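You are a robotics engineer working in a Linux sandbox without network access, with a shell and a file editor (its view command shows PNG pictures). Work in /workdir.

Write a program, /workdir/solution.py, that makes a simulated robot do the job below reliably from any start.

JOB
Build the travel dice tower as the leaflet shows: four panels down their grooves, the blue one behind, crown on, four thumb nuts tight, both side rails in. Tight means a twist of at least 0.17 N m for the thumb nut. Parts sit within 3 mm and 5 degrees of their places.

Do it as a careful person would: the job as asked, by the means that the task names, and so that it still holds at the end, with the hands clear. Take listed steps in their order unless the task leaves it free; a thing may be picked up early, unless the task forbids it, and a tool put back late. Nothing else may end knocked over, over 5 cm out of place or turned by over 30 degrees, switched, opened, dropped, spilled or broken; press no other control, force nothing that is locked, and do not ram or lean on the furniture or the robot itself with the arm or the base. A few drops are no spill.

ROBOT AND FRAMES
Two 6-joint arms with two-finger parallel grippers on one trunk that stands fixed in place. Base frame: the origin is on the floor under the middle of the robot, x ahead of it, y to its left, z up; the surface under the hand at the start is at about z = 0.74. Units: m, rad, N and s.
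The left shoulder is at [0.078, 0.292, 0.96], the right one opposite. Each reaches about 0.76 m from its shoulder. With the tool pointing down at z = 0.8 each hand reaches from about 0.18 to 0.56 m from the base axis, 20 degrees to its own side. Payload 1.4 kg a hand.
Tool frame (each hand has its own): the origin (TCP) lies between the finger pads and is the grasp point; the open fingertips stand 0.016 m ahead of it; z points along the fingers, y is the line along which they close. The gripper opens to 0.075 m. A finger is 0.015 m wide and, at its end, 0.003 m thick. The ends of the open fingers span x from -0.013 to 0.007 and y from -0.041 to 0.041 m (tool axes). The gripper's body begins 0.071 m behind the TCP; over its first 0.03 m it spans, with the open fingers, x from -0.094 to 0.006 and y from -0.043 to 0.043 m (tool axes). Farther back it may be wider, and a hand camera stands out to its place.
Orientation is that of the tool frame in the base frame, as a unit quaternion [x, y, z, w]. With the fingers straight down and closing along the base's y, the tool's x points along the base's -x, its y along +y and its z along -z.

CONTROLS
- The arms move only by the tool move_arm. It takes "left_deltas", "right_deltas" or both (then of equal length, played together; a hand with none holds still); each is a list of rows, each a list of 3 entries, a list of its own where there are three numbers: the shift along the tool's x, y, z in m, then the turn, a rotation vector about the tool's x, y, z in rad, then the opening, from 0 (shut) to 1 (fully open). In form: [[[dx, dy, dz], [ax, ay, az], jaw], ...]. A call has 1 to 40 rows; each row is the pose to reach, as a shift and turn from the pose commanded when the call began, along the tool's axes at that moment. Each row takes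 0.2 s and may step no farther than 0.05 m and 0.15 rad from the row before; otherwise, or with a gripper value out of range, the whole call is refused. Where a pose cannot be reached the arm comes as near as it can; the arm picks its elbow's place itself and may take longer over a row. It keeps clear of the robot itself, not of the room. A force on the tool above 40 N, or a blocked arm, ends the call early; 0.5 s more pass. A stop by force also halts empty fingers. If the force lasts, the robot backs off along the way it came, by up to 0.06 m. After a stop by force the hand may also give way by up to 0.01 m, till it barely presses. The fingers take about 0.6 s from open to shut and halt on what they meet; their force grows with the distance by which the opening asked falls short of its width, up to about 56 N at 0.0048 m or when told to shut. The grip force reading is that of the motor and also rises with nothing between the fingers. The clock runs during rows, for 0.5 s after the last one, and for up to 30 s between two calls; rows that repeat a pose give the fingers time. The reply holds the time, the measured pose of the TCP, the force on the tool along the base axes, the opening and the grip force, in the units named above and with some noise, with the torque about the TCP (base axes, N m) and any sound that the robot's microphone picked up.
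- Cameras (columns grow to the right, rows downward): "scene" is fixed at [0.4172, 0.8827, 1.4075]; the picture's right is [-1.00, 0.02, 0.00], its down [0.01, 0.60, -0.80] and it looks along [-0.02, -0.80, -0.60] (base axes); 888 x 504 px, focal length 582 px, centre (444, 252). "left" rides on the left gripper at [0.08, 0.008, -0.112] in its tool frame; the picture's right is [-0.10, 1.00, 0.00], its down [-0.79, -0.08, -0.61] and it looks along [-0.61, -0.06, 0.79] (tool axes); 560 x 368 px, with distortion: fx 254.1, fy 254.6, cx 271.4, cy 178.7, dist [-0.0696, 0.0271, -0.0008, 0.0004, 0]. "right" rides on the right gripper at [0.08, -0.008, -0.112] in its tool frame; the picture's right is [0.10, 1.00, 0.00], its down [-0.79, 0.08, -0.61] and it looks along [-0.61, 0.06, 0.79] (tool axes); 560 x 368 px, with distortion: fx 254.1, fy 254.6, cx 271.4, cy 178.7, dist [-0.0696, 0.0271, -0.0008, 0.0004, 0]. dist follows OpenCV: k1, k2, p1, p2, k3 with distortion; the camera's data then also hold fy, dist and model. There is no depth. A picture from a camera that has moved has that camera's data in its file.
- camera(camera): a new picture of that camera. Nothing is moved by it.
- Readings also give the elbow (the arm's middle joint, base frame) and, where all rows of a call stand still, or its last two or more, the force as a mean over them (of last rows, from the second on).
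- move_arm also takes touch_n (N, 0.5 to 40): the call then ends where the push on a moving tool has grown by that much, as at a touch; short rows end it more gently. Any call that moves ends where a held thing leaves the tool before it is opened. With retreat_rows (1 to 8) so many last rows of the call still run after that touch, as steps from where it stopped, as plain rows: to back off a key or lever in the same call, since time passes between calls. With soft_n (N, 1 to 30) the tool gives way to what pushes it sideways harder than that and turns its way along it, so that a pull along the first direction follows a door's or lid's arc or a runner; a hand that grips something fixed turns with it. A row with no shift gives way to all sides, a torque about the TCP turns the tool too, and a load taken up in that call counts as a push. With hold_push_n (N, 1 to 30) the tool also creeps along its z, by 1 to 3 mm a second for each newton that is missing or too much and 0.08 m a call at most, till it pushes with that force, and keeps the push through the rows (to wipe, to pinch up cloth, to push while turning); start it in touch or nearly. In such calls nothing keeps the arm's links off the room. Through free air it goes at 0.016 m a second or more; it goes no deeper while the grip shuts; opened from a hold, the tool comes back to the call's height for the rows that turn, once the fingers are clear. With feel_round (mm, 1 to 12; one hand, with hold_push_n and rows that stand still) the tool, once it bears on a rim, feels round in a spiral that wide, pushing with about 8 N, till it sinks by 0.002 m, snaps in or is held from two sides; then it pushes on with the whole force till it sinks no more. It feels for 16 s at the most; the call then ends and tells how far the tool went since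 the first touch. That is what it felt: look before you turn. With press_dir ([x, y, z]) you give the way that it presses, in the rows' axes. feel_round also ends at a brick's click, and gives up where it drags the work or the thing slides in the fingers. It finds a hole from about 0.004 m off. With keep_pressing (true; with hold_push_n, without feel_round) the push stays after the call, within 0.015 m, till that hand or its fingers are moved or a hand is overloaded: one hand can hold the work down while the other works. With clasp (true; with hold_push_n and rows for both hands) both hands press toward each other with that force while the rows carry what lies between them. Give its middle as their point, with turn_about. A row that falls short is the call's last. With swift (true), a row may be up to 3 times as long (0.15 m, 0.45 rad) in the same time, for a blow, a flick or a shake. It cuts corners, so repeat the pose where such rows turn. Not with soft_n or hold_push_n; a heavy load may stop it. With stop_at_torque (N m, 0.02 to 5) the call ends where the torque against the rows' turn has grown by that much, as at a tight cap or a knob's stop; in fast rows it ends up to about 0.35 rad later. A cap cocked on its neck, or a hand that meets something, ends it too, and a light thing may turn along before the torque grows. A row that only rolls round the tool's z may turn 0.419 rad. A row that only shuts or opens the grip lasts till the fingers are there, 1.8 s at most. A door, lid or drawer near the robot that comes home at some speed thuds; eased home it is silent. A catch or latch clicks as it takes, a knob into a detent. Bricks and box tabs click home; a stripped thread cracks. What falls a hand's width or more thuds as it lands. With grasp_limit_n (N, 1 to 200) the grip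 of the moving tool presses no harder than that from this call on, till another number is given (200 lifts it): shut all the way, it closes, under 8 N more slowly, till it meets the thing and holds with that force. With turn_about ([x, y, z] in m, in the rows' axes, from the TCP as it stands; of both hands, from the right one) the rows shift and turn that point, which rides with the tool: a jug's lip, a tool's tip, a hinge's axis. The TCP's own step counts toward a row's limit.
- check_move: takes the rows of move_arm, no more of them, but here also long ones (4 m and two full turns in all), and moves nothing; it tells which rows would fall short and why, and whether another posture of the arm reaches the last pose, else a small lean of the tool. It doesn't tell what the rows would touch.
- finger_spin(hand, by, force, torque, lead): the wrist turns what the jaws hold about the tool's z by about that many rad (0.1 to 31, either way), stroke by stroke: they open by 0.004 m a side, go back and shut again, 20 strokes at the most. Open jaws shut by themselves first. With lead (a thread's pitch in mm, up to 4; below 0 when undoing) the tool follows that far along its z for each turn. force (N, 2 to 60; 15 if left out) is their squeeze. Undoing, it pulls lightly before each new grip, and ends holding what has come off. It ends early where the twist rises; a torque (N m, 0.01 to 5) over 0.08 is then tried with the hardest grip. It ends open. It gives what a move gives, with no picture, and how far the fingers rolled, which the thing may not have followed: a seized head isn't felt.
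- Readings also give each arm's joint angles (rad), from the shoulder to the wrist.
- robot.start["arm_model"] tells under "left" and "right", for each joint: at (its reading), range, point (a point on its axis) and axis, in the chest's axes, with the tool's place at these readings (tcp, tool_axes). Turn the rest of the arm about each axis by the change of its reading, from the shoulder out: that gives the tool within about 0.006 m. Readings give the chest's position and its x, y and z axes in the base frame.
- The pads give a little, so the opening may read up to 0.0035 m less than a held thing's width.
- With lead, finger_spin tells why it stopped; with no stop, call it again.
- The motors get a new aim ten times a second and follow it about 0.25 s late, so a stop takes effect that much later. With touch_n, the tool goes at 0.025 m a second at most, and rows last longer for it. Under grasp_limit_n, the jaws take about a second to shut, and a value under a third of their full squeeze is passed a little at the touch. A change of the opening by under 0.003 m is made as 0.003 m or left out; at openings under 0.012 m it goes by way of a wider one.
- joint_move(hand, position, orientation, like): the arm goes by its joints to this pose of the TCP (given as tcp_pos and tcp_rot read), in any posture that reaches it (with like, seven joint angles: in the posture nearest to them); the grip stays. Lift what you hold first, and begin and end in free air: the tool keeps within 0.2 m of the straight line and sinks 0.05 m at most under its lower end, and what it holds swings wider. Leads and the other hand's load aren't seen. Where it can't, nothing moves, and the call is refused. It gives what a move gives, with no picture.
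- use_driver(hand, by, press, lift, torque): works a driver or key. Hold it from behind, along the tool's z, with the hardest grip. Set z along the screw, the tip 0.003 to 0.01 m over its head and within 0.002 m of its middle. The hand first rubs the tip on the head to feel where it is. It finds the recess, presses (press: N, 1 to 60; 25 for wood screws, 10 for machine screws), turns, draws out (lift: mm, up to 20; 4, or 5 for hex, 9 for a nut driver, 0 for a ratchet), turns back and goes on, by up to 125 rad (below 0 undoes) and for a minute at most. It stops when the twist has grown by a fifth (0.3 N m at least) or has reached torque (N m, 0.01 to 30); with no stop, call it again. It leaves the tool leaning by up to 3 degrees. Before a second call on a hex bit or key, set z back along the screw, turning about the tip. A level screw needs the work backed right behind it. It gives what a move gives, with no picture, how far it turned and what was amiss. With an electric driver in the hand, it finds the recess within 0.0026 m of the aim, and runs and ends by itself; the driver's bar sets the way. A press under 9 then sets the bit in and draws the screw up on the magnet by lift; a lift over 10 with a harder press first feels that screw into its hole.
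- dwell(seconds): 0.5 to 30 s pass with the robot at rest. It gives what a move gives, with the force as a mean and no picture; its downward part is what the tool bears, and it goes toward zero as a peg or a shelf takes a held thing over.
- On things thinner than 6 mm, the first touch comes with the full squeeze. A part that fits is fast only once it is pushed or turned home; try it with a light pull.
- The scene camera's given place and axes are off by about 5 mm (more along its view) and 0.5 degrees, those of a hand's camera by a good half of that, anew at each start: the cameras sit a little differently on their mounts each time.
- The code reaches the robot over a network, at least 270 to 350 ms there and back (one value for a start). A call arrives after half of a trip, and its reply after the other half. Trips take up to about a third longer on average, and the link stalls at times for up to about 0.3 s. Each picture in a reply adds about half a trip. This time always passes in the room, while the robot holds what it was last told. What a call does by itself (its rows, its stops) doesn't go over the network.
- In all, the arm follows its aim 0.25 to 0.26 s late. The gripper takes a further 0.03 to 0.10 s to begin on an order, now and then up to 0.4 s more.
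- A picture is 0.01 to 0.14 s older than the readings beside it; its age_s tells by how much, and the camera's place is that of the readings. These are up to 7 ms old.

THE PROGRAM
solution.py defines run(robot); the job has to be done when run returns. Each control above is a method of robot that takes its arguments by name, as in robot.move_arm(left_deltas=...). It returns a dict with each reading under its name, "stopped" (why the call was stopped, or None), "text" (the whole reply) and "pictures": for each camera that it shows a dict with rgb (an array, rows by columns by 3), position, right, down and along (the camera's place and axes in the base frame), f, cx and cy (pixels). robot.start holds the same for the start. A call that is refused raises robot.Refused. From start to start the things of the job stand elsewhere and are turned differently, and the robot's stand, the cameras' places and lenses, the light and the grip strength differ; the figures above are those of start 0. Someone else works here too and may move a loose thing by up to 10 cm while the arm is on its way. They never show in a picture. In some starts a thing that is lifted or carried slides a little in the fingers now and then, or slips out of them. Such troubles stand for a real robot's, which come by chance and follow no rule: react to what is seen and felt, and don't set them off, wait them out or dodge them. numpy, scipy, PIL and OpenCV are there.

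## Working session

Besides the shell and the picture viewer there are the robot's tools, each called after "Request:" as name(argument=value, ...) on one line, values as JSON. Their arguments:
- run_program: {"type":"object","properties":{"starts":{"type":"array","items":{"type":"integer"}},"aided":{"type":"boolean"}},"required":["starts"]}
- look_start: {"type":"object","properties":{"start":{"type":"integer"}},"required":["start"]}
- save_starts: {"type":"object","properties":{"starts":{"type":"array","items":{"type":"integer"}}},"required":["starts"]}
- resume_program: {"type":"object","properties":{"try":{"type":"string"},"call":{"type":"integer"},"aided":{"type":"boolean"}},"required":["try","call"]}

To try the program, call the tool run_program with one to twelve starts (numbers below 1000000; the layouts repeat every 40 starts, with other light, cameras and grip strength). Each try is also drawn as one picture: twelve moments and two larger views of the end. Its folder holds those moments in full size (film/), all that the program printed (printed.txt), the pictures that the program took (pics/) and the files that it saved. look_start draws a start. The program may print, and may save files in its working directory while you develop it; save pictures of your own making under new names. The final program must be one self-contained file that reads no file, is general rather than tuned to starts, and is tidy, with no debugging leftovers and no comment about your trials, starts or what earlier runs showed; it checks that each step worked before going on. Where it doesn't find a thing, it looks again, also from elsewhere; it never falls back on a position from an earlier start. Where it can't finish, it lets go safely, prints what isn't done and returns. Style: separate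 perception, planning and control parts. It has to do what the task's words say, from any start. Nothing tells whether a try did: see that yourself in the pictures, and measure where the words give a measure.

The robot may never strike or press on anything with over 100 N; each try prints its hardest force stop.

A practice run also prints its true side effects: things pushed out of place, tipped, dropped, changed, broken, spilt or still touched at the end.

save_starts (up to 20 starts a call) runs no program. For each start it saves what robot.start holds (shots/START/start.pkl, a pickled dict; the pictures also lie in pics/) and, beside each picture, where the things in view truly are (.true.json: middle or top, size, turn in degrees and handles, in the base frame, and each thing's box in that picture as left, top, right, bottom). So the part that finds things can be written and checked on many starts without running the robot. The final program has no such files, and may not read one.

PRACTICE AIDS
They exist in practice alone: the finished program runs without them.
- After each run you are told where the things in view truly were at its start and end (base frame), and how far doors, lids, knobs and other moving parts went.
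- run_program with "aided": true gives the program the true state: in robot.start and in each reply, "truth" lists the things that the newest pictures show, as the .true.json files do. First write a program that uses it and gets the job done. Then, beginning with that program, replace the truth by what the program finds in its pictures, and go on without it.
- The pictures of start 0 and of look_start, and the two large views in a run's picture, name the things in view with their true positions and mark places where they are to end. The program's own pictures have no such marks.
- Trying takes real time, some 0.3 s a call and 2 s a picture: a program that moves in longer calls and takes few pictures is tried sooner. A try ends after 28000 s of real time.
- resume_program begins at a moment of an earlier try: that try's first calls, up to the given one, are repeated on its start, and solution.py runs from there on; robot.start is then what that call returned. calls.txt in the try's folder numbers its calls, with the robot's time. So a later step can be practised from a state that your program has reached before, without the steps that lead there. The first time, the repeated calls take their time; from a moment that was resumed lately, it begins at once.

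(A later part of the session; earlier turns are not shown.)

```bash
cd /workdir && cat src/60_planning.py
```

```text
# ======================================================================
# Planning
# ======================================================================

ROBOT_BODY = [box((-300, 175), (-420, 420), (815, 872)), box((-300, 80), (-130, 130), (0, 1700)),
              box((0, 120), (240, 360), (870, 1010)), box((0, 120), (-240, -360), (870, 1010))]
SPARE_REACH, ARM_TO_ARM = 10 * MM, 35 * MM


def surroundings(world):
    """The table, the robot's body, and the room behind and beside the kit that the hands stay out of."""
    boxes = ROBOT_BODY + [box((-1000, 2000), (-2000, 2000), (0, TABLE / MM)), box((-1000, 2000), (-650, -2000), (0, 2000))]
    if 'tray' in world.known():
        tray = pose(None, world.pose('tray')[:3, 3])
        boxes += [box((0, 300), (-250, 300), (0, 330), tray @ shift(0.15) @ turn('y', 0.35)),
                  box((-1000, 1000), (-380, -2000), (0, 1000), tray)]
    if 'stand' in world.known():
        boxes.append(box((110, 400), (130, 450), (0, 150), pose(None, world.pose('stand')[:3, 3])))
    if not world.charted:
        boxes.append(box((200, 700), (-600, 600), (0, 925)))
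    return Solid(boxes)


def load_balls(shape, T, spacing=9 * MM):
    """Small balls along the edges of a shape that has the pose T."""
    _, keep = np.unique(np.rint(shape.points / spacing), axis=0, return_index=True)
    return np.column_stack([apply(T, shape.points[keep]), np.full(len(keep), 1 * MM)])


class Room:
    """What one hand and its load have to keep clear of.

    `partner` holds joint readings that the other arm will pass; False leaves that arm out.
    """

    FAR = 0.06

    def __init__(self, world, hand, but=(), opening=None, partner=()):
        self.world, self.hand, self.fixed = world, hand, surroundings(world)
        self.things = [(inv(world.pose(name)), world.things[name].shape) for name in world.known()
                       if world.root(name) != hand and name not in but]
        self.balls = hand_balls(world.opening[hand] if opening is None else opening)
        for name in world.known():
            if world.root(name) == hand and name not in but:
                self.balls = np.vstack([self.balls, load_balls(world.things[name].shape, world.relative(name, hand))])
        self.partner, other = None, OTHER[hand]
        if partner is not False:
            P, radii = arm_balls(world.chain(other, np.array([world.q[other], *partner])), hand_balls(world.opening[other]))
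            self.partner = P.reshape(-1, 3), np.tile(radii, len(P))

    def ball_gaps(self, P, radii):
        gap = np.minimum(self.fixed.distance(P) - radii, self.FAR)
        radii = np.broadcast_to(radii, gap.shape)
        for into, shape in self.things:
            local = apply(into, P)
            near = np.linalg.norm(np.maximum(np.abs(local - shape.middle) - shape.extent, 0), axis=-1) - radii < gap
            if near.any():
                gap[near] = np.minimum(gap[near], shape.distance(local[near]) - radii[near])
        return gap

    def gaps(self, q):
        """The least free space round the arm, for a stack of joint readings."""
        P, radii = arm_balls(self.world.chain(self.hand, q), self.balls)
        gap = self.ball_gaps(P, radii).min(1)
        if self.partner is not None:
            Q, others = self.partner
            square = (P * P).sum(2)[..., None] + (Q * Q).sum(1) - 2 * P @ Q.T
            gap = np.minimum(gap, (np.sqrt(np.maximum(square, 0)) - radii[:, None] - others).min((1, 2)) - ARM_TO_ARM)
        return gap


def joint_line(a, b, step=0.04):
    return np.linspace(a, b, int(np.abs((b - a) * [1.3, 1.3, 1, 0.8, 0.8, 0.5]).max() / step) + 2)


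def find_path(room, start, goal, rng, margin=20 * MM):
    """Joint readings along a free way from start to goal, or None. It may be tight only near its ends."""
    ends = np.array([start, goal])
    end_gaps, end_slack = room.gaps(ends), min(slack_of(ends).min(), SPARE_REACH / 2)

    def free(q):
        away = np.linalg.norm(q[:, None] - ends, axis=2)
        need = np.minimum(margin, (np.minimum(end_gaps, margin) - 1.5 * MM + 0.04 * away).min(1))
        return (room.gaps(q) >= need) & (slack_of(q) >= end_slack - 1e-4)

    raised = solve_joints(room.hand, shift(0, 0, span(0.03, 0.15, 5))[:, None] @ links(room.hand, ends)[6])[0].reshape(-1, 6)
    nodes, checked = np.vstack([ends, raised[free(raised)]]), {}
    for count in (0, 30, 100, 300, 600):
        if count:
            along = rng.choice([0, 1, 0.5], count) * 0.8 + 0.2 * rng.random(count)
            q = start + along[:, None] * (goal - start)
            q += rng.standard_normal((count, 6)) * rng.choice([0.12, 0.3, 0.6], (count, 1))
            q[:, 1] -= 0.3 * rng.random(count)
            nodes = np.vstack([nodes, q[free(q)]])
        cost = np.linalg.norm(nodes[:, None] - nodes, axis=2)
        cost = cost + 0.15 * cost ** 2 + 0.1
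        for _ in range(40 + count // 2):
            way = shortest_way(cost, [edge for edge, ok in checked.items() if not ok])
            if way is None:
                break
            for edge in zip(way, way[1:]):
                if edge not in checked:
                    checked[edge] = checked[edge[::-1]] = free(joint_line(*nodes[list(edge)])).all()
                if not checked[edge]:
                    break
            else:
                return nodes[way]
    return None


def shortest_way(cost, blocked):
    """The cheapest way from node 0 to node 1."""
    cost = cost.copy()
    for edge in blocked:
        cost[edge] = 0
    before = dijkstra(cost, indices=0, return_predecessors=True)[1]
    way = [1]
    while way[-1] > 0:
        way.append(int(before[way[-1]]))
    return way[::-1] if way[-1] == 0 else None


def view_candidates(world, hand, room, middle, distances, count=1500):
    """Free joint readings at which a hand's camera faces a point; the present ones among them."""
    rng, found = world.rng, [world.q[hand][None]]
    toward = middle - shoulder(hand)[:3, 3]
    for attempt in range(10):
        yaw = math.atan2(toward[1], toward[0]) + rng.uniform(-1.7, 1.7, count)
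        T = hand_down(yaw, rng.uniform(-0.6, 1.3, count)) @ turn('x', rng.uniform(-0.7, 0.7, count))
        ray = np.column_stack([rng.uniform(-0.35, 0.35, count), rng.uniform(-0.45, -0.2, count), np.ones(count)])
        aimed = apply(world.camera_in_tool(hand), ray * rng.uniform(*distances, (count, 1)) * (1 + 0.012 * attempt ** 2))
        T[:, :3, 3] = middle - (T[:, :3, :3] @ aimed[..., None])[..., 0]
        q, slack = world.joints_for(hand, T)
        q = np.vstack([found.pop(), q[slack > SPARE_REACH][:250]])
        found.append(q[room.gaps(q) > 22 * MM] if len(q) else q)
        if len(found[0]) >= 70:
            break
    return found[0][:110]


def choose_view(world, hand, groups, distances, unlike=(), partner=(), steep=1.0):
    """Joint readings from which a hand's camera sees each group of points well, the best first.

    `unlike` holds earlier places of a camera, which the new one should differ from.
    """
    view, middle = world.latest[hand], np.mean([P.mean(0) for P in groups], 0)
    q = view_candidates(world, hand, Room(world, hand, opening=OPENING, partner=partner), middle, distances)
    q, screens, scores = q[(q != world.q[hand]).any(1) | (not unlike)], world.screens(hand), []
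    for camera, joints in zip(world.chain(hand, q)[6] @ world.camera_in_tool(hand), q):
        eye, motion = camera[:3, 3], np.linalg.norm(joints - world.q[hand])
        score = -0.08 * motion - 0.15 * (motion > 0)
        for P in groups:
            seen = view.shows(apply(inv(camera), P))
            seen[seen] = ~screens.hides(eye, P[seen])
            score += 1.5 * math.log(seen.mean() + 0.01) / len(groups)
        distance = np.linalg.norm(eye - middle)
        way = (eye - middle) / distance
        score += steep * math.log(max(way[2], 0.05)) - 0.8 * math.log(max(distance, distances[0]))
        for earlier in unlike:
            score -= ramp(way @ (earlier - middle) / np.linalg.norm(earlier - middle), 0.75, 1.0)
        scores.append(score)
    return q[np.argsort(scores)[::-1][:4]]


def marks_of(world, name, near=None, reach=0.07, count=50):
    """Some points on a thing's edges, in the room; with `near`, those round that point."""
    P = apply(world.pose(name), world.things[name].shape.points)
    if near is not None:
        away = np.linalg.norm(P - near, axis=1)
        P = P[away <= max(reach, np.sort(away)[min(count, len(P) - 1)])]
    return P[world.rng.permutation(len(P))[:count]]


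def disc(centre, radius, height):
    P = lattice(span(-1, 1, 7), span(-1, 1, 7), [0])
    return P[np.linalg.norm(P, axis=1) < 1.1] * radius + (centre[0], centre[1], height)


def places_to_search(world):
    """Points where the missing fittings may lie, and how likely each is. Each new try searches wider."""
    spots = [apply(world.pose('tray'), lattice(span(-120, 120, 7), span(-88, 88, 6), [0]) * MM)]
    likely, radius = [np.ones(len(spots[0]))], 0.1 + 8 * world.whim
    for name in FITTINGS:
        last = world.things[name].last_seen
        if name not in world.known() and last is not None:
            spots.append(disc(last[:2, 3], radius, TABLE))
            likely.append(1.5 - np.linalg.norm(spots[-1][:, :2] - last[:2, 3], axis=1) / radius)
    spots, likely = np.vstack(spots), np.concatenate(likely)
    spots[:, 2] = world.ground(NUTS[0], spots) + 14 * MM
    return spots, likely * (spots[:, 0] > (world.table_edge or 0) - 0.03)


# ---------------------------------------------------------------------- grips

def kind_of(name):
    return 'panel' if name in PANELS else name.split()[0]


WIDTH = {'panel': 5 * MM, 'crown': 28 * MM, 'nut': 23 * MM, 'rail': 10 * MM, 'frame': 20 * MM}
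RELEASE = 9 * MM
MARGIN = {'panel': 22 * MM, 'crown': 20 * MM, 'nut': 18 * MM, 'rail': 20 * MM, 'frame': 22 * MM}


def over_tips(pitch):
    """How far the TCP lies above the fingertips' lowest corner."""
    return (16 * np.cos(pitch) + np.maximum(10 * np.sin(pitch), -5 * np.sin(pitch))) * MM


def grips_for(name):
    """Tool poses in a part's own axes, and what each costs against the plainest one."""
    kind, halves, quarters = kind_of(name), [0, math.pi], np.arange(4) * math.pi / 2
    if kind == 'panel':
        x, deeper, yaw, pitch = lattice(span(-28, 28, 9) * MM, [0] + [12 * MM, 24 * MM] * (name != 'red'), halves, np.arange(-0.9, 1.25, 0.1)).T
        G = shift(x, 0, PANEL_HEIGHT[name] * MM - 21 * MM - deeper + over_tips(pitch)) @ hand_down(yaw, pitch)
        x = np.abs(x) + 4 * deeper
    elif kind == 'crown':
        bar, x, yaw, pitch = lattice(quarters, [0.0], halves, np.arange(-0.3, 0.65, 0.1)).T
        G = turn('z', bar) @ shift(x, POST * MM, 2 * MM + over_tips(pitch)) @ hand_down(yaw, pitch)
    elif kind == 'rail':
        x, yaw, pitch = lattice(span(-30, 30, 7) * MM, halves, np.arange(-0.7, 0.85, 0.1)).T
        G = shift(x, 0, 11 * MM + over_tips(pitch)) @ hand_down(yaw, pitch)
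    elif kind == 'nut':
        yaw, pitch = lattice(np.arange(12) * math.pi / 6, np.arange(-0.6, 0.9, 0.1)).T
        G, x = nut_grip(yaw, pitch), 0.1 * (pitch - 0.2)
    else:
        stud, yaw, pitch = lattice(range(4), quarters, np.arange(-0.75, 1.25, 0.15)).T
        u, v = np.array(STUDS)[stud.astype(int)].T * MM
        G = shift(u, v, (POST_TOP - 22) * MM) @ hand_down(yaw, pitch)
        x = 4 * np.abs(u + 0.0095) + 0.02 * (np.abs(np.cos(yaw)) < 0.5)
    return G, 0.008 * np.abs(pitch) + 0.15 * np.abs(x)


class Entry:
    """A way for a part into its seat. Its poses are told by the corner of its foot that leads.

    That corner lies `reach` mm from the middle toward `side`, `across` mm toward `out` and `height` mm
    over the mouth. The other corner is raised by `tilt` and swung toward `out` by `yaw`.
    """

    def __init__(self, name, seat, side=1, out=1):
        self.name, self.seat, self.side, self.out = name, seat, side, out
        self.half, mouth = {'panel': (PANEL_HALF, POST_TOP), 'rail': (RAIL_HALF, BASE_TOP)}.get(kind_of(name), (0, STUD_TOP))
        self.depth = mouth - seat[2, 3] / MM

    def pose(self, reach, across, height, tilt=0.0, yaw=0.0, roll=0.0):
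        """The part's pose in the frame."""
        return (self.seat @ shift(self.side * reach * MM, self.out * across * MM, (self.depth + height) * MM)
                @ turn('z', -self.side * self.out * yaw) @ turn('y', self.side * tilt) @ turn('x', -self.out * roll)
                @ shift(-self.side * self.half * MM))

    def values(self, T):
        """What `pose` takes to give this pose."""
        T = inv(self.seat) @ T
        x, y, z = apply(T, (self.side * self.half * MM, 0, 0)) / MM
        return np.array([self.side * x, self.out * y, z - self.depth, -self.side * math.asin(T[2, 0]),
                         -self.side * self.out * yaw_of(T), -self.out * math.atan2(T[2, 1], T[2, 2])])

    def hover(self):
        """Where the part is measured before it goes in."""
        return self.pose(*{'panel': BESIDE_GROOVE, 'rail': OVER_SLOT}.get(kind_of(self.name), OVER_STUD))

    def passes(self):
        """The poses that take most reach and room."""
        more = {'panel': [OVER_GROOVE, (44, 0, 0, 0.1)], 'rail': [(50, 0, -4, 0.08)],
                'nut': [(0, 0, 0, 0, FIRST_TURN / 2), (0, 0, 0, 0, FIRST_TURN)]}.get(kind_of(self.name), [])
        return [self.seat, self.hover()] + [self.pose(*values) for values in more]


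BESIDE_GROOVE, OVER_GROOVE = (30, 22, 9, 0.1, 0.16), (31, -2, 9, 0.1, 0.16)
OVER_SLOT, OVER_STUD, FIRST_TURN, STROKE_STEP = (44, 0, 32, 0.09), (0, 0, 12), 1.2, 0.14


def ends_of(name):
    """The points of a part's foot that tell whether it is down."""
    return np.outer((-1, 1), (RAIL_HALF * MM * (name in RAILS), 0, 0))


def ways_in(name, seat):
    if name == 'crown' or name in NUTS:
        count = 4 if name == 'crown' else 12
        return [Entry(name, seat @ turn('z', 2 * math.pi * k / count)) for k in range(count)]
    return [Entry(name, seat @ turn('z', (out < 0) * math.pi), side, out)
            for side in (-1, 1) for out in ((1,) if name in PANEL_RAMP else (1, -1))]


def built_before(world, name):
    """The tower, in the frame's axes, as it stands when a part's turn comes."""
    boxes = list(world.things['frame'].shape.boxes)
    for earlier in itertools.takewhile(lambda n: n != name, SEAT):
        boxes += world.things[earlier].shape.placed(SEAT[earlier])
    return Solid(boxes)


def finger_room(world, name, tools):
    """The free space round the fingers as they let go of a part, for tool poses in the frame."""
    balls = hand_balls(WIDTH[kind_of(name)] + RELEASE)
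    balls = balls[balls[:, 2] < 0] if name in ('crown',) + NUTS else balls
    return (built_before(world, name).distance(apply(tools, balls[:, :3])) - balls[:, 3]).min(1)


def rate_pickups(world, hand, name, T):
    """For each tool pose, how well a part can be taken or left there (m of reach and room to spare)."""
    q, slack = world.joints_for(hand, np.array([T, shift(0, 0, 0.045) @ T]))
    slack = slack.min(0)
    kind, near = kind_of(name), slack > 0
    if near.any():
        room = Room(world, hand, [name], WIDTH[kind] + MARGIN[kind], partner=False)
        gaps = room.ball_gaps(*arm_balls(world.chain(hand, q[:, near]), room.balls)).min(0)
        tips = np.r_[np.zeros(9, bool), room.balls[:, 2] > -0.02]
        slack[near] = np.minimum(slack[near], np.minimum(8 * gaps[:, tips].min(1) + 0.03, 3 * gaps[:, ~tips].min(1) - 0.01))
    return slack


def rate_plans(world, hand, name, seat, frames, held=None):
    """For each pose of the frame: the best rating of a part's move, and its grip and way in."""
    G, cost = grips_for(name) if held is None else (held[None], np.zeros(1))
    cost = cost + world.whim * world.rng.random(len(cost))
    rating = np.minimum(rate_pickups(world, hand, name, world.pose(name) @ G) if held is None else np.ones(1), 0.04)
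    best, plans = np.full(len(frames), -1.0), [None] * len(frames)
    for way in ways_in(name, seat):
        room = np.min([finger_room(world, name, T @ G) for T in way.passes()], 0) - MM
        usable = np.flatnonzero((rating > 0) & (room > 0) | (held is not None))
        if len(usable):
            slack = world.joints_for(hand, frames[:, None, None] @ np.array(way.passes())[:, None] @ G[usable])[1].min(1)
            total = np.minimum(slack, np.minimum(rating, 8 * room)[usable])
            pick = (total - 0.5 * cost[usable]).argmax(1)
            for k, g in enumerate(pick):
                if total[k, g] - 0.5 * cost[usable[g]] > best[k]:
                    best[k], plans[k] = total[k, g] - 0.5 * cost[usable[g]], (G[usable[g]], way)
    return best, plans


def choose_hand(world, name, seat):
    """The hand that best takes a part to its seat, and its rating."""
    ratings = {hand: rate_plans(world, hand, name, seat, world.pose('frame')[None])[0][0] for hand in SIDE}
    return max(ratings.items(), key=lambda entry: entry[1])


def nut_grip(yaw, pitch):
    """Tool poses that put the middle of the pads' ends on a nut's rim."""
    return shift(0, 0, (9.5 + 3 * np.abs(np.sin(pitch))) * MM) @ hand_down(yaw, pitch) @ shift(MM, 0, -10.5 * MM)


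def choose_tumble(world, name):
    """The hand, the grip and the tool's pose over the tray that leave a fallen nut most nearly upright."""
    T, pitches, yaws = world.pose(name), np.arange(-0.7, 0.85, 0.1), np.arange(12) * math.pi / 6
    takes = level(T) @ shift(0, 0, MM) @ nut_grip(*lattice(yaws[::6 if posture_of(T) == 1 else 1], pitches).T)
    spots = apply(world.pose('tray'), lattice(span(-90, 90, 5), span(-60, 60, 3), [TRAY_FLOOR + 2]) * MM)
    spots = spots[world.solid(set(FITTINGS) - {name}).distance(spots) > 30 * MM]
    leaves = (shift(*spots.T)[:, None] @ nut_grip(*lattice(yaws, pitches).T)).reshape(-1, 4, 4)
    upright, options = np.minimum((inv(takes) @ T)[:, :3, 2] @ leaves[:, 2, :3].T, 0.95), []
    for hand in SIDE:
        spare = np.minimum(rate_pickups(world, hand, name, takes)[:, None], rate_pickups(world, hand, name, leaves))
        score = upright + 10 * np.minimum(spare, 0.02) - 9 * (spare < 3 * MM) + 10 * world.whim * world.rng.random(spare.shape)
        take, leave = np.unravel_index(score.argmax(), score.shape)
        if score.max() > -2:
            options.append((score.max(), hand, inv(T) @ takes[take], leaves[leave]))
    return max(options, key=lambda option: option[0], default=(0, None, None, None))[1:]


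def rate_turning(world, hand, nuts, pitches=(0.0, 0.2, 0.4, 0.6)):
    """For poses of a nut: the reach left over in a quarter turn, for each pitch and each middle yaw."""
    yaws = np.arange(24) * math.pi / 12
    pitch, yaw = lattice(pitches, yaws).T
    slack = world.joints_for(hand, shift(*(nuts[:, :3, 3] + (0, 0, 0.008)).T)[:, None] @ nut_grip(yaw, pitch))[1]
    slack = slack.reshape(len(nuts), len(pitches), len(yaws))
    return np.min([np.roll(slack, k, 2) for k in range(-3, 4)], 0)


def choose_stroke(world, name):
    """The hand, and its tool poses in a nut's axes, for the longest and most upright clockwise stroke."""
    options = []
    for hand, pitch in itertools.product(SIDE, (0.2, 0.35, 0.5, 0.65)):
        room = Room(world, hand, [name], WIDTH['nut'] + MARGIN['nut'], partner=False)
        G = shift(0, 0, 0.8 * MM) @ nut_grip(-np.arange(0, 4 * math.pi, STROKE_STEP), pitch)
        q, slack = world.joints_for(hand, world.pose(name) @ G)
        fine = slack > 1.5 * SPARE_REACH
        fine[fine] = room.gaps(q[fine]) > 5 * MM if fine.any() else False
        for first, last in np.flatnonzero(np.diff(np.r_[0, fine, 0])).reshape(-1, 2):
            if last - first > 7:
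                options.append(((last - first - 7) / (0.2 + 2 * pitch) * (1 + 0.08 * SIDE[hand]), hand, G[first:last]))
    return max(options, key=lambda option: option[0], default=(0, None, None))[1:]


# ---------------------------------------------------------------------- the frame's place

FRAME_RIM = np.vstack([lattice(span(-120, 120, 13), [-68, 68], [8]), lattice([-120, 120], span(-68, 68, 8), [8])]) * MM


def frame_room(world, frames):
    """The free space round the frame's base at these poses."""
    return world.solid(('stand', 'tray') + FITTINGS).distance(apply(frames, FRAME_RIM)).min(-1)


def rate_frames(world, frames):
    """The reach left over in the hardest step of the job, for these poses of the frame."""
    ratings = [rate_plans(world, 'left', name, SEAT[name], frames)[0] for name in PANELS]
    ratings += [rate_plans(world, 'right', name, SEAT[name], frames)[0] for name in ('crown',) + RAILS]
    for name in NUTS:
        left, right = (rate_turning(world, hand, frames @ SEAT[name]).max((1, 2)) for hand in SIDE)
        ratings.append(np.minimum(np.maximum(left - 0.005, right), 0.025 + 0.1 * np.clip(right, 0, 0.03)))
    return np.min(ratings, 0) + 0.1 * np.mean(ratings, 0)


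def choose_frame_place(world):
    """A place between stand and tray, near the table's edge, from which all steps are in reach."""
    middle = (world.pose('stand')[1, 3] + world.pose('tray')[1, 3]) / 2
    back, y, yaw = lattice([0, 0.03], middle + np.arange(-0.04, 0.07, 0.012), np.radians(np.arange(-120, -59, 10))).T
    frames = flat(0 * y, y, TABLE, yaw)
    frames[:, 0, 3] = max(world.table_edge + 4 * MM, 0.225) + back - apply(frames, FRAME_RIM)[..., 0].min(1)
    room = frame_room(world, frames)
    frames = frames[room >= min(15 * MM, np.sort(room)[-5])]
    return frames[rate_frames(world, frames).argmax()]


def frame_way(world, goal):
    """Poses that take the frame to the goal: to a spot with room, round, and on."""
    start = world.pose('frame')
    a, b = (np.array([T[0, 3], T[1, 3], yaw_of(T)]) for T in (start, goal))
    b[2] = a[2] + wrap(b[2] - a[2])
    middle = (world.pose('stand')[1, 3] + world.pose('tray')[1, 3]) / 2
    spots = lattice(world.table_edge + np.arange(0.11, 0.3, 0.02), middle + np.arange(-0.03, 0.05, 0.006))
    spots = spots[spots[:, 0] > 0.3]
    best = -np.inf, None
    for stations in [[a, b]] + [[a, (*spot, a[2] + lead * (b[2] - a[2])), (*spot, b[2] - 0.15 * (b[2] - a[2])), b]
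                                for spot in spots for lead in (0, 0.3)]:
        legs = [np.linspace(p, r, int(np.linalg.norm((r - p) * (1, 1, 0.12)) / 0.01) + 2)[1:]
                for p, r in zip(np.array(stations), np.array(stations)[1:])]
        x, y, yaw = np.vstack(legs).T
        frames = flat(x, y, TABLE, yaw)
        room = np.minimum(frame_room(world, frames), apply(frames, FRAME_RIM)[..., 0].min(1) - max(world.table_edge - 0.02, 0.2))
        score = -np.sum(ramp(-room, -0.025, 0.01) ** 3) - 0.02 * len(frames) - 1.0 * x.max()
        best = max(best, (score, frames), key=lambda entry: entry[0])
    return best[1]


def choose_frame_grip(world, way):
    """The hand and the grip on a post that take the frame farthest along its way, and how far."""
    G, cost = grips_for('frame')
    balls = hand_balls(WIDTH['frame'] + MARGIN['frame'])
    clear = (world.things['frame'].shape.distance(apply(G, balls[:, :3])) - balls[:, 3]).min(1) > 4 * MM
    G, cost, options = G[clear], cost[clear] + world.whim * world.rng.random(clear.sum()), []
    poses = np.concatenate([world.pose('frame')[None], way])
    for hand in SIDE:
        room = Room(world, hand, ['frame'], WIDTH['frame'], partner=False)
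        q, slack = world.joints_for(hand, shift(0, 0, 0.02) @ poses[:, None] @ G)
        for g in np.flatnonzero((slack[0] > SPARE_REACH) & (rate_pickups(world, hand, 'frame', poses[0] @ G) > 5 * MM)):
            fine = (slack[:, g] > SPARE_REACH) & (room.gaps(q[:, g]) > 0.015)
            count = int(np.argmin(np.r_[fine, False])) - 1
            options += [(count / (1 + 30 * cost[g]), hand, G[g], count)] * (count > 0)
    return max(options, key=lambda option: option[0], default=(0, None, None, 0))[1:]
```

```bash
cd /workdir && cat src/30_shapes.py src/70_control.py
```

```text
# ---------------------------------------------------------------------- shapes

def box(x, y, z, T=None):
    """A box from its spans in mm, as (pose of its middle, half sizes)."""
    low, high = np.sort(np.array([x, y, z], float) * MM).T
    middle = pose(None, (low + high) / 2)
    return (middle if T is None else T @ middle), (high - low) / 2


class Solid:
    """A union of boxes."""

    def __init__(self, boxes):
        self.boxes = list(boxes)
        self.into = inv(np.array([b[0] for b in self.boxes]).reshape(-1, 4, 4))
        self.half = np.array([b[1] for b in self.boxes]).reshape(-1, 1, 3)

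    def placed(self, T):
        return [(T @ middle, half) for middle, half in self.boxes]

    def distance(self, P):
        d = np.abs(apply(self.into, P.reshape(-1, 3))) - self.half
        d = np.linalg.norm(np.maximum(d, 0), axis=2) + np.minimum(d.max(2), 0)
        return d.min(0, initial=1.0).reshape(P.shape[:-1])

    def hides(self, eye, P):
        origin = apply(self.into, eye[None])
        way = apply(self.into, P) - origin
        way[np.abs(way) < 1e-9] = 1e-9
        half = self.half - 0.05 * MM
        a, b = (-half - origin) / way, (half - origin) / way
        enter, leave = np.minimum(a, b).max(2), np.maximum(a, b).min(2)
        end = 1 - 0.4 * MM / np.linalg.norm(P - eye, axis=1)
        return ((enter < leave) & (enter < end) & (leave > 0)).any(0)


class Shape(Solid):
    """A solid with what a camera sees of it: points on its edges, and patches of known colour.

    Lines, rings and rods are in mm. `core` boxes hide things but show no edges of their own.
    """

    def __init__(self, boxes=(), core=(), lines=(), rings=(), rods=(), patches=(), step=3.0):
        super().__init__(list(boxes) + list(core))
        self.step, self.rods = step * MM, np.array(rods, float) * MM
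        self.patches = [(colour, np.asarray(P, float) * MM, gain) for colour, P, gain in patches]
        edges = [self._box_edge(T, half, axis, u, v) for T, half in boxes
                 for axis in range(3) for u in (-1, 1) for v in (-1, 1)]
        for line in lines:
            line = np.array(line, float) * MM
            edges += [self._line(a, b) for a, b in zip(line, line[1:])]
        for x, y, z, radius in rings:
            t = np.linspace(0, 2 * math.pi, max(10, int(6 * radius / step)), endpoint=False)
            edges.append((np.column_stack([x + radius * np.cos(t), y + radius * np.sin(t), z + 0 * t]) * MM,
                          np.column_stack([-np.sin(t), np.cos(t), 0 * t])))
        self.points, self.tangents = (np.vstack(a) for a in zip(*edges))
        self.corners = lattice(*zip(self.points.min(0), self.points.max(0)))
        self.middle = self.corners.mean(0)
        self.extent = self.corners[-1] - self.middle
        self.radius = np.linalg.norm(self.extent)

    def _line(self, a, b):
        length = np.linalg.norm(b - a)
        n = max(2, int(length / self.step))
        return a + np.outer((np.arange(n) + 0.5) / n, b - a), np.tile((b - a) / length, (n, 1))

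    def _box_edge(self, T, half, axis, u, v):
        """One edge of a box, without the stretches where another box goes on flush."""
        i, j = (axis + 1) % 3, (axis + 2) % 3
        U, V, along = u * T[:3, i], v * T[:3, j], T[:3, axis] * half[axis]
        middle = T[:3, 3] + U * half[i] + V * half[j]
        P, D = self._line(middle - along, middle + along)
        beside, above, across = (self.distance(P + 0.2 * MM * d) < 0 for d in (U - V, V - U, U + V))
        real = ~(beside | above | across) | ((beside ^ above) & across)
        return P[real], D[real]

    def edges(self, eye):
        """Edge points and their directions, with the rods' outlines as seen from the eye."""
        P, D = [self.points], [self.tangents]
        for x, y, radius, low, high in self.rods:
            toward = math.atan2(eye[1] - y, eye[0] - x)
            graze = math.acos(min(1, radius / max(math.hypot(eye[0] - x, eye[1] - y), 1e-6)))
            for a in (toward - graze, toward + graze):
                u, v = x + radius * math.cos(a), y + radius * math.sin(a)
                points, tangents = self._line(np.array([u, v, low]), np.array([u, v, high]))
                P.append(points)
                D.append(tangents)
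        return np.vstack(P), np.vstack(D)


# The kit's measures in mm. Every part has its origin under its middle; the frame's x points to the felt.
TOWER_X, POST, POST_TOP, STUD_TOP, BASE_TOP, PANEL_TOP = -54.4, 45.0, 152.5, 172.5, 16.5, 152.0
SLOT_X, SLOT_Y, SLOT_FLOOR, STAND_TOP = 53.0, 45.1, 11.0, 26.0
PANEL_HALF, CROWN_HALF, CROWN_HEIGHT, CROWN_HOLE = 39.5, 59.0, 12.0, 31.0
NUT_RADIUS, NUT_HEIGHT, NUT_TRAVEL, RAIL_HALF, RAIL_HEIGHT, TRAY_FLOOR = 11.55, 15.0, 6.0, 48.0, 30.0, 6.0
STUDS = [(TOWER_X + u * POST, v * POST) for u in (-1, 1) for v in (-1, 1)]
PANELS = ('yellow', 'red', 'blue', 'clear')
NUTS = ('nut 1', 'nut 2', 'nut 3', 'nut 4')
RAILS = ('rail 1', 'rail 2')
FITTINGS = ('crown',) + NUTS + RAILS
BASES = ('frame', 'stand', 'tray')
PANEL_HEIGHT = {'yellow': 102.0, 'red': 134.0, 'blue': 134.0, 'clear': 134.0}
PANEL_RAMP = {'yellow': 44.2, 'red': 107.5}


def mm_pose(x, y, z, degrees=0):
    return flat(x * MM, y * MM, z * MM, math.radians(degrees))


IN_STAND = {'yellow': mm_pose(-58, -30, 8) @ turn('x', 0.035), 'red': mm_pose(58, 55, 8) @ turn('x', 0.035),
            'blue': mm_pose(-58, 55, 8), 'clear': mm_pose(58, -30, 8)}
SEAT = {'yellow': mm_pose(TOWER_X + POST, 0, PANEL_TOP - 102, -90), 'red': mm_pose(TOWER_X - POST, 0, PANEL_TOP - 134, 90),
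        'blue': mm_pose(TOWER_X, POST, PANEL_TOP - 134), 'clear': mm_pose(TOWER_X, -POST, PANEL_TOP - 134, 180),
        'crown': mm_pose(TOWER_X, 0, POST_TOP),
        **{name: mm_pose(x, y, POST_TOP + CROWN_HEIGHT) for name, (x, y) in zip(NUTS, STUDS)},
        **{name: mm_pose(SLOT_X, s * SLOT_Y, SLOT_FLOOR) for name, s in zip(RAILS, (-1, 1))}}
NUT_REST = mm_pose(TOWER_X + POST, 0, POST_TOP + CROWN_HEIGHT)
# The ways in which a nut comes to rest: upright, on its rim, upside down.
POSTURES = [np.eye(4), mm_pose(-9, 0, NUT_RADIUS) @ turn('y', math.pi / 2), mm_pose(0, 0, NUT_HEIGHT) @ turn('y', math.pi)]


def posture_of(T):
    return 1 - round(T[2, 2])


def level(T):
    """The level pose under a thing at rest; for a nut on its rim, x runs along the nut's axis."""
    return T @ inv(POSTURES[posture_of(T)])


def span(low, high, count):
    return np.linspace(low, high, count)


def frame_shape(fitted=()):
    """The frame; `fitted` holds boxes of parts that hide some of it."""
    top = (SLOT_FLOOR, BASE_TOP)
    boxes = [box((-120, 120), (-68.1, 68.1), (0, SLOT_FLOOR)), box((-120, 4.5), (-68.1, 68.1), top),
             box((101.5, 120), (-68.1, 68.1), top), box((4.5, 101.5), (-39.6, 39.6), top),
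             box((4.5, 101.5), (50.7, 68.1), top), box((4.5, 101.5), (-50.7, -68.1), top),
             box((105.1, 114.8), (-49.8, 49.8), (BASE_TOP, 39.8)),
             box((-85, 0), (-33.3, 33.3), (-4, 0), mm_pose(-14.2, 0, 18.0) @ turn('y', 0.33))]
    for u, v in itertools.product((-1, 1), repeat=2):
        post = mm_pose(TOWER_X + u * POST, v * POST, 0)
        for x, y, z in [((-5, 10), (-5, 10), POST_TOP), ((-10, -5), (3, 10), POST_TOP),
                        ((3, 10), (-10, -5), POST_TOP), ((-10, -3), (-10, -3), POST_TOP)] + [((-3, 3), (-10, -5), 50)] * (u > 0):
            boxes.append(box(u * np.array(x), v * np.array(y), (BASE_TOP, z), post))
    felt = [(105.1, -38.1, 18.5), (-6.8, -38.1, 18.5), (-6.8, 38.1, 18.5), (105.1, 38.1, 18.5)]
    posts = np.vstack([lattice([x - 10.5, x + 10.5], [y + 5 * np.sign(y)], span(40, 150, 3)) for x, y in STUDS])
    studs = [box((x - 2.1, x + 2.1), (y - 2.1, y + 2.1), (POST_TOP, STUD_TOP - 1)) for x, y in STUDS]
    return Shape(boxes, core=studs + list(fitted), lines=[felt], rings=[(x, y, STUD_TOP, 1.6) for x, y in STUDS],
                 rods=[(x, y, 3.05, POST_TOP + 2, STUD_TOP - 3) for x, y in STUDS],
                 patches=[('green', lattice(span(5, 98, 6), span(-31, 31, 5), [19]), 0.5),
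                          ('green', lattice(span(5, 115, 6), [-52, 52], [19]), -0.3),
                          ('wood', posts, 0.05)])


def panel_boxes(name, T=None):
    T = np.eye(4) if T is None else T
    boxes = [box((-PANEL_HALF, PANEL_HALF), (-2.5, 2.5), (0, PANEL_HEIGHT[name]), T)]
    if name in PANEL_RAMP:
        boxes.append(box((-33, 33), (-53, 1), (-3.5, 0), T @ mm_pose(0, -2.5, PANEL_RAMP[name]) @ turn('x', 0.418)))
    return boxes


def panel_faces(name):
    return lattice(span(-33, 33, 5), [0], span(25, PANEL_HEIGHT[name] - 4, 6))


def panel_shape(name):
    return Shape(panel_boxes(name), patches=[(name, panel_faces(name), 0.3)] * (name != 'clear'), step=2.5)


def stand_shape(filled=()):
    """The stand; while it is looked for, with the coloured panels that it holds."""
    boxes, patches = [box((-115, 115), (-85, 85), (0, STAND_TOP))], []
    for name in filled:
        boxes += panel_boxes(name, IN_STAND[name])
        patches.append((name, apply(IN_STAND[name], panel_faces(name) * MM) / MM, 0.25))
    slots = [apply(IN_STAND[name], np.array([(-40.5, y, 18), (40.5, y, 18)]) * MM) / MM
             for name in PANELS for y in (-3.2, 3.2)]
    return Shape(boxes, lines=slots, patches=patches)


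def tray_shape():
    wall = (TRAY_FLOOR, 13)
    boxes = [box((-140, 140), (-107.5, 107.5), (0, TRAY_FLOOR))]
    for s in (-1, 1):
        boxes += [box((s * 140, s * 134), (-107.5, 107.5), wall), box((-134, 134), (s * 107.5, s * 101.5), wall)]

    def rim(x, y, z):
        return np.vstack([lattice(span(-x, x, 7), [-y, y], [z]), lattice([-x, x], span(-y, y, 6), [z])])
    return Shape(boxes, patches=[('wood', rim(124, 91, 6.5), -0.4), ('plain', rim(152, 120, 0.5), -0.4)], step=4)


def crown_shape():
    o, i, z = CROWN_HALF, CROWN_HOLE, (0, CROWN_HEIGHT)
    boxes = [box((s * o, s * i), (-o, o), z) for s in (-1, 1)] + [box((-i, i), (s * o, s * i), z) for s in (-1, 1)]
    top = lattice(span(-52, 52, 8), span(-52, 52, 8), [CROWN_HEIGHT - 2])
    return Shape(boxes, rings=[(u * POST, v * POST, CROWN_HEIGHT, 3.4) for u in (-1, 1) for v in (-1, 1)],
                 patches=[('brown', top[np.abs(top[:, :2]).max(1) > 35], 0.2)], step=2.5)


def nut_shape():
    core = [box((-10.9, 10.9), (-2.9, 2.9), (3.3, NUT_HEIGHT - 0.1), turn('z', k * math.pi / 6)) for k in range(6)]
    core += [box((-6.2, 6.2), (-2.6, 2.6), (0.1, 3.3), turn('z', k * math.pi / 4)) for k in range(4)]
    t = np.arange(8) * math.pi / 4

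    def ring(radius, z):
        return np.column_stack([radius * np.cos(t), radius * np.sin(t), np.full(8, z)])
    return Shape(core=core, rods=[(0, 0, NUT_RADIUS, 4, NUT_HEIGHT - 1)], step=1.5,
                 rings=[(0, 0, NUT_HEIGHT, NUT_RADIUS), (0, 0, NUT_HEIGHT, 3.1), (0, 0, 3.2, NUT_RADIUS), (0, 0, 0, 7), (0, 0, 0, 3.1)],
                 patches=[('brass', np.vstack([ring(7, 13), ring(7, 8)]), 0.6), ('brass', ring(22, 0), -0.2)])


def rail_shape():
    faces = lattice(span(-44, 44, 6), [0], [10, 18, 26])
    ends = lattice([-53, 53], [-2, 2], [10, 18, 26])
    return Shape([box((-RAIL_HALF, RAIL_HALF), (-5, 5), (0, RAIL_HEIGHT))], step=2,
                 patches=[('brown', faces, 0.4), ('brown', ends, -0.12)])


def finger_shape():
    """The outline of the fully open fingers as the hand's own camera sees it."""
    lines = [[(-14.7, 37.5, 5), (-37.55, 37.5, -30)], [(4.89, 38.37, 16), (4.89, 39.57, 16)],
             [(4.89, 41.57, 11), (6, 44.35, -10), (6, 47.22, -18), (8, 53.42, -38)]]
    return Shape(lines=[np.array(line) * (1, s, 1) for line in lines for s in (-1, 1)], step=1)


def gripper_boxes(opening, T):
    """Boxes that hide what lies behind a gripper from the other hand's camera."""
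    half = opening / MM / 2
    boxes = [box((-96, 10), (-48, 48), (-68, -210), T), box((10, 115), (-25, 25), (-92, -150), T)]
    for s in (-1, 1):
        for x, out, z in [((-14, 7), 6, (0, 17)), ((-26, 7), 10, (-16, 0)), ((-42, 9), 18, (-38, -16)), ((-60, 11), 30, (-68, -38))]:
            boxes.append(box(x, (s * (half - 0.5), s * (half + out)), z, T))
    return boxes


def gripper_hulls(opening):
    """Corners of convex pieces that cover the gripper in its own camera's picture."""
    tip = [(5, 0, 16), (5, 4, 16), (-10, 0, 13), (-15, 0, 5), (6, 8, -12), (-26, 0, -12)]
    root = [(6, 8, -12), (-26, 0, -12), (-55, 0, -56), (10, 0, -64), (10, 30, -64), (8, 17, -38)]
    fingers = [(np.array(piece) + (0, opening / MM / 2, 0)) * (1, s, 1) for piece in (tip, root) for s in (-1, 1)]
    return [P * MM for P in fingers + [lattice([-94, -30, 12], [-60, 0, 60], [-62, -100])]]


# ======================================================================
# Control
# ======================================================================

class Trouble(Exception):
    """A step went wrong in a way that another try may mend."""


HARDEST_GRIP = 200
HOME = {hand: shift(0.28, 0.4 * SIDE[hand], 1.0) @ hand_down(0, 0.1) for hand in SIDE}


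class Arms:
    """Moves the arms to true poses. The joints are soft, so each aim is set off by what the arm lagged before."""

    def __init__(self, robot, world):
        self.robot, self.world, self.read = robot, world, {}
        self._note(robot.start)
        self.aim = dict(self.read)
        self.lag = {hand: np.eye(4) for hand in SIDE}
        self.jaw = {hand: OPENING for hand in SIDE}

    def _note(self, reply, moved=None, detour=0.0):
        self.reply = reply
        for hand in SIDE:
            self.read[hand] = pose(Rotation.from_quat(reply[hand + '_tcp_rot']).as_matrix(), reply[hand + '_tcp_pos'])
            self.world.note_joints(hand, solve_joints(hand, self.read[hand])[0], detour * (hand == moved))
            self.world.opening[hand] = reply[hand + '_grip_width']

    def picture(self, hand):
        return self.robot.camera(camera=hand)['pictures'][hand]

    def target(self, hand):
        """The true pose that the tool was last sent to."""
        return self.world.chain(hand, solve_joints(hand, self.aim[hand] @ inv(self.lag[hand]))[0])[6]

    def sync(self, hand):
        """Takes the place where the tool has come to rest as the one that it was sent to."""
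        self.lag[hand] = inv(self.read[hand]) @ self.aim[hand]

    def _send(self, hand, aims, jaws, detour=0.0, **options):
        for first in range(0, len(aims), 40):
            part = list(zip(aims, jaws))[first:first + 40]
            steps = [untwist(inv(self.aim[hand]) @ aim) for aim, _ in part]
            rows = [[d[:3].tolist(), d[3:].tolist(), float(np.clip(jaw / OPENING, 0, 1))] for d, (_, jaw) in zip(steps, part)]
            try:
                reply = self.robot.move_arm(**{hand + '_deltas': rows}, **options)
            except self.robot.Refused as refusal:
                raise Trouble(f'the {hand} arm refused a move: {refusal}')
            self._note(reply, hand, detour)
            self.aim[hand], self.jaw[hand] = part[-1]
            if reply['stopped'] or 'out of reach' in reply['text']:
                self.aim[hand], self.lag[hand] = self.read[hand], np.eye(4)
                if 'torque' in (reply['stopped'] or '') and 'stop_at_torque' in options:
                    self.jaw[hand] = part[0][1]
                    return
                raise Trouble(f'the {hand} arm stopped: {reply["stopped"] or "out of reach"}')

    def _play(self, hand, q, jaws=None, **options):
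        jaws = np.broadcast_to(self.jaw[hand] if jaws is None else jaws, len(q))
        aims, widths, stride = [self.aim[hand]], [], 3 if options.get('swift') else 1
        for aim, jaw in zip(within_reach(hand, links(hand, q)[6] @ self.lag[hand]), jaws):
            rows = through([aims[-1], aim], 0.048 * stride, 0.145 * stride)
            aims, widths = aims + rows, widths + [jaw] * len(rows)
        self._send(hand, aims[1:], widths, np.linalg.norm(q - self.world.q[hand], axis=1).max(), **options)

    def follow(self, hand, poses, jaws=None, **options):
        """Takes the tool through true poses, one in each fifth of a second."""
        q, slack = self.world.joints_for(hand, within_reach(hand, np.array(poses), self.world.joints_for))
        if slack.min() < -3 * MM:
            raise Trouble(f'the {hand} arm does not reach that far')
        self._play(hand, q, jaws, **options)

    def slide(self, hand, *poses, step=12 * MM, jaw=None):
        """Takes the tool along straight ways."""
        self.follow(hand, through([self.target(hand), *poses], step, min(0.12, 10 * step)), jaw)

    def settle(self, hand, T, lever=0.0, within=0.8 * MM, rise=7 * MM):
        """Comes down on a pose, again and again until the readings agree with it."""
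        for attempt in range(4):
            self.sync(hand)
            self.follow(hand, through([self.target(hand), shift(0, 0, rise) @ T], 10 * MM, 0.1)
                        + [shift(0, 0, rise * k) @ T for k in (1, 0.7, 0.4, 0.15, 0, 0)])
            distance, angle = apart(self.world.pose(hand), T)
            if distance + 0.5 * lever * angle < within * (1 + 0.3 * attempt):
                break
        if distance > 6 * MM:
            raise Trouble(f'the {hand} hand does not get to its place')
        self.sync(hand)

    def travel(self, hand, q, but=(), jaw=None):
        """Goes to these joint readings by a free way; False if there is none."""
        room = Room(self.world, hand, but, max(self.world.opening[hand], jaw or 0))
        nodes = None if room.gaps(q[None])[0] < 0 else find_path(room, self.world.q[hand], q, self.world.rng)
        if nodes is None:
            return False
        rows = []
        for a, b in zip(nodes, nodes[1:]):
            line = joint_line(a, b, 0.02)
            tools = links(hand, line)[6]
            pace = np.clip(room.gaps(line)[1:] / 0.04, 0.3, 1)[:, None] * (0.036, 0.13)
            time = np.r_[0, np.cumsum((np.array([apart(A, B) for A, B in zip(tools, tools[1:])]) / pace).max(1))]
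            ticks = np.linspace(0, time[-1], math.ceil(time[-1]) + 1)[1:]
            rows += list(np.column_stack([np.interp(ticks, time, joint) for joint in line.T])) + [b]
        self.lag[hand] = np.eye(4)
        self._play(hand, np.array(rows + [q]), jaw)
        distance, angle = apart(self.aim[hand], self.read[hand])
        if distance > 0.02 or angle > 0.1:
            self.aim[hand] = self.read[hand]
            raise Trouble(f'the {hand} arm fell short')
        self.aim[hand] = between(self.aim[hand], self.read[hand], 3)[0]
        self.sync(hand)
        return True

    def go(self, hand, q, but=(), jaw=None):
        """As travel; the other hand makes way if it must."""
        if not self.travel(hand, q, but, jaw):
            self.park(OTHER[hand])
            if not self.travel(hand, q, but, jaw):
                raise Trouble(f'the {hand} arm has no free way')

    def rise(self, hand):
        """Lifts a hand straight up toward the height of the kit's top, as far as it has reach and room."""
        T = self.target(hand)
        poses = shift(0, 0, np.arange(0, max(0.97 - T[2, 3], 0.005), 0.012)) @ T
        q, slack = self.world.joints_for(hand, poses)
        gaps = Room(self.world, hand).gaps(q)
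        count = np.argmin(np.r_[(slack > 0) & (gaps > min(gaps[0], 8 * MM) - 2 * MM), False])
        if count > 1:
            self.follow(hand, poses[1:count])

    def park(self, hand):
        q = solve_joints(hand, HOME[hand])[0]
        if np.abs(q - self.world.q[hand]).max() > 0.1 and not self.travel(hand, q):
            raise Trouble(f'the {hand} arm has no free way home')

    def grip(self, hand, width):
        self._send(hand, [self.aim[hand]] * 2, [width] * 2, grasp_limit_n=HARDEST_GRIP)
        return self.world.opening[hand]
```

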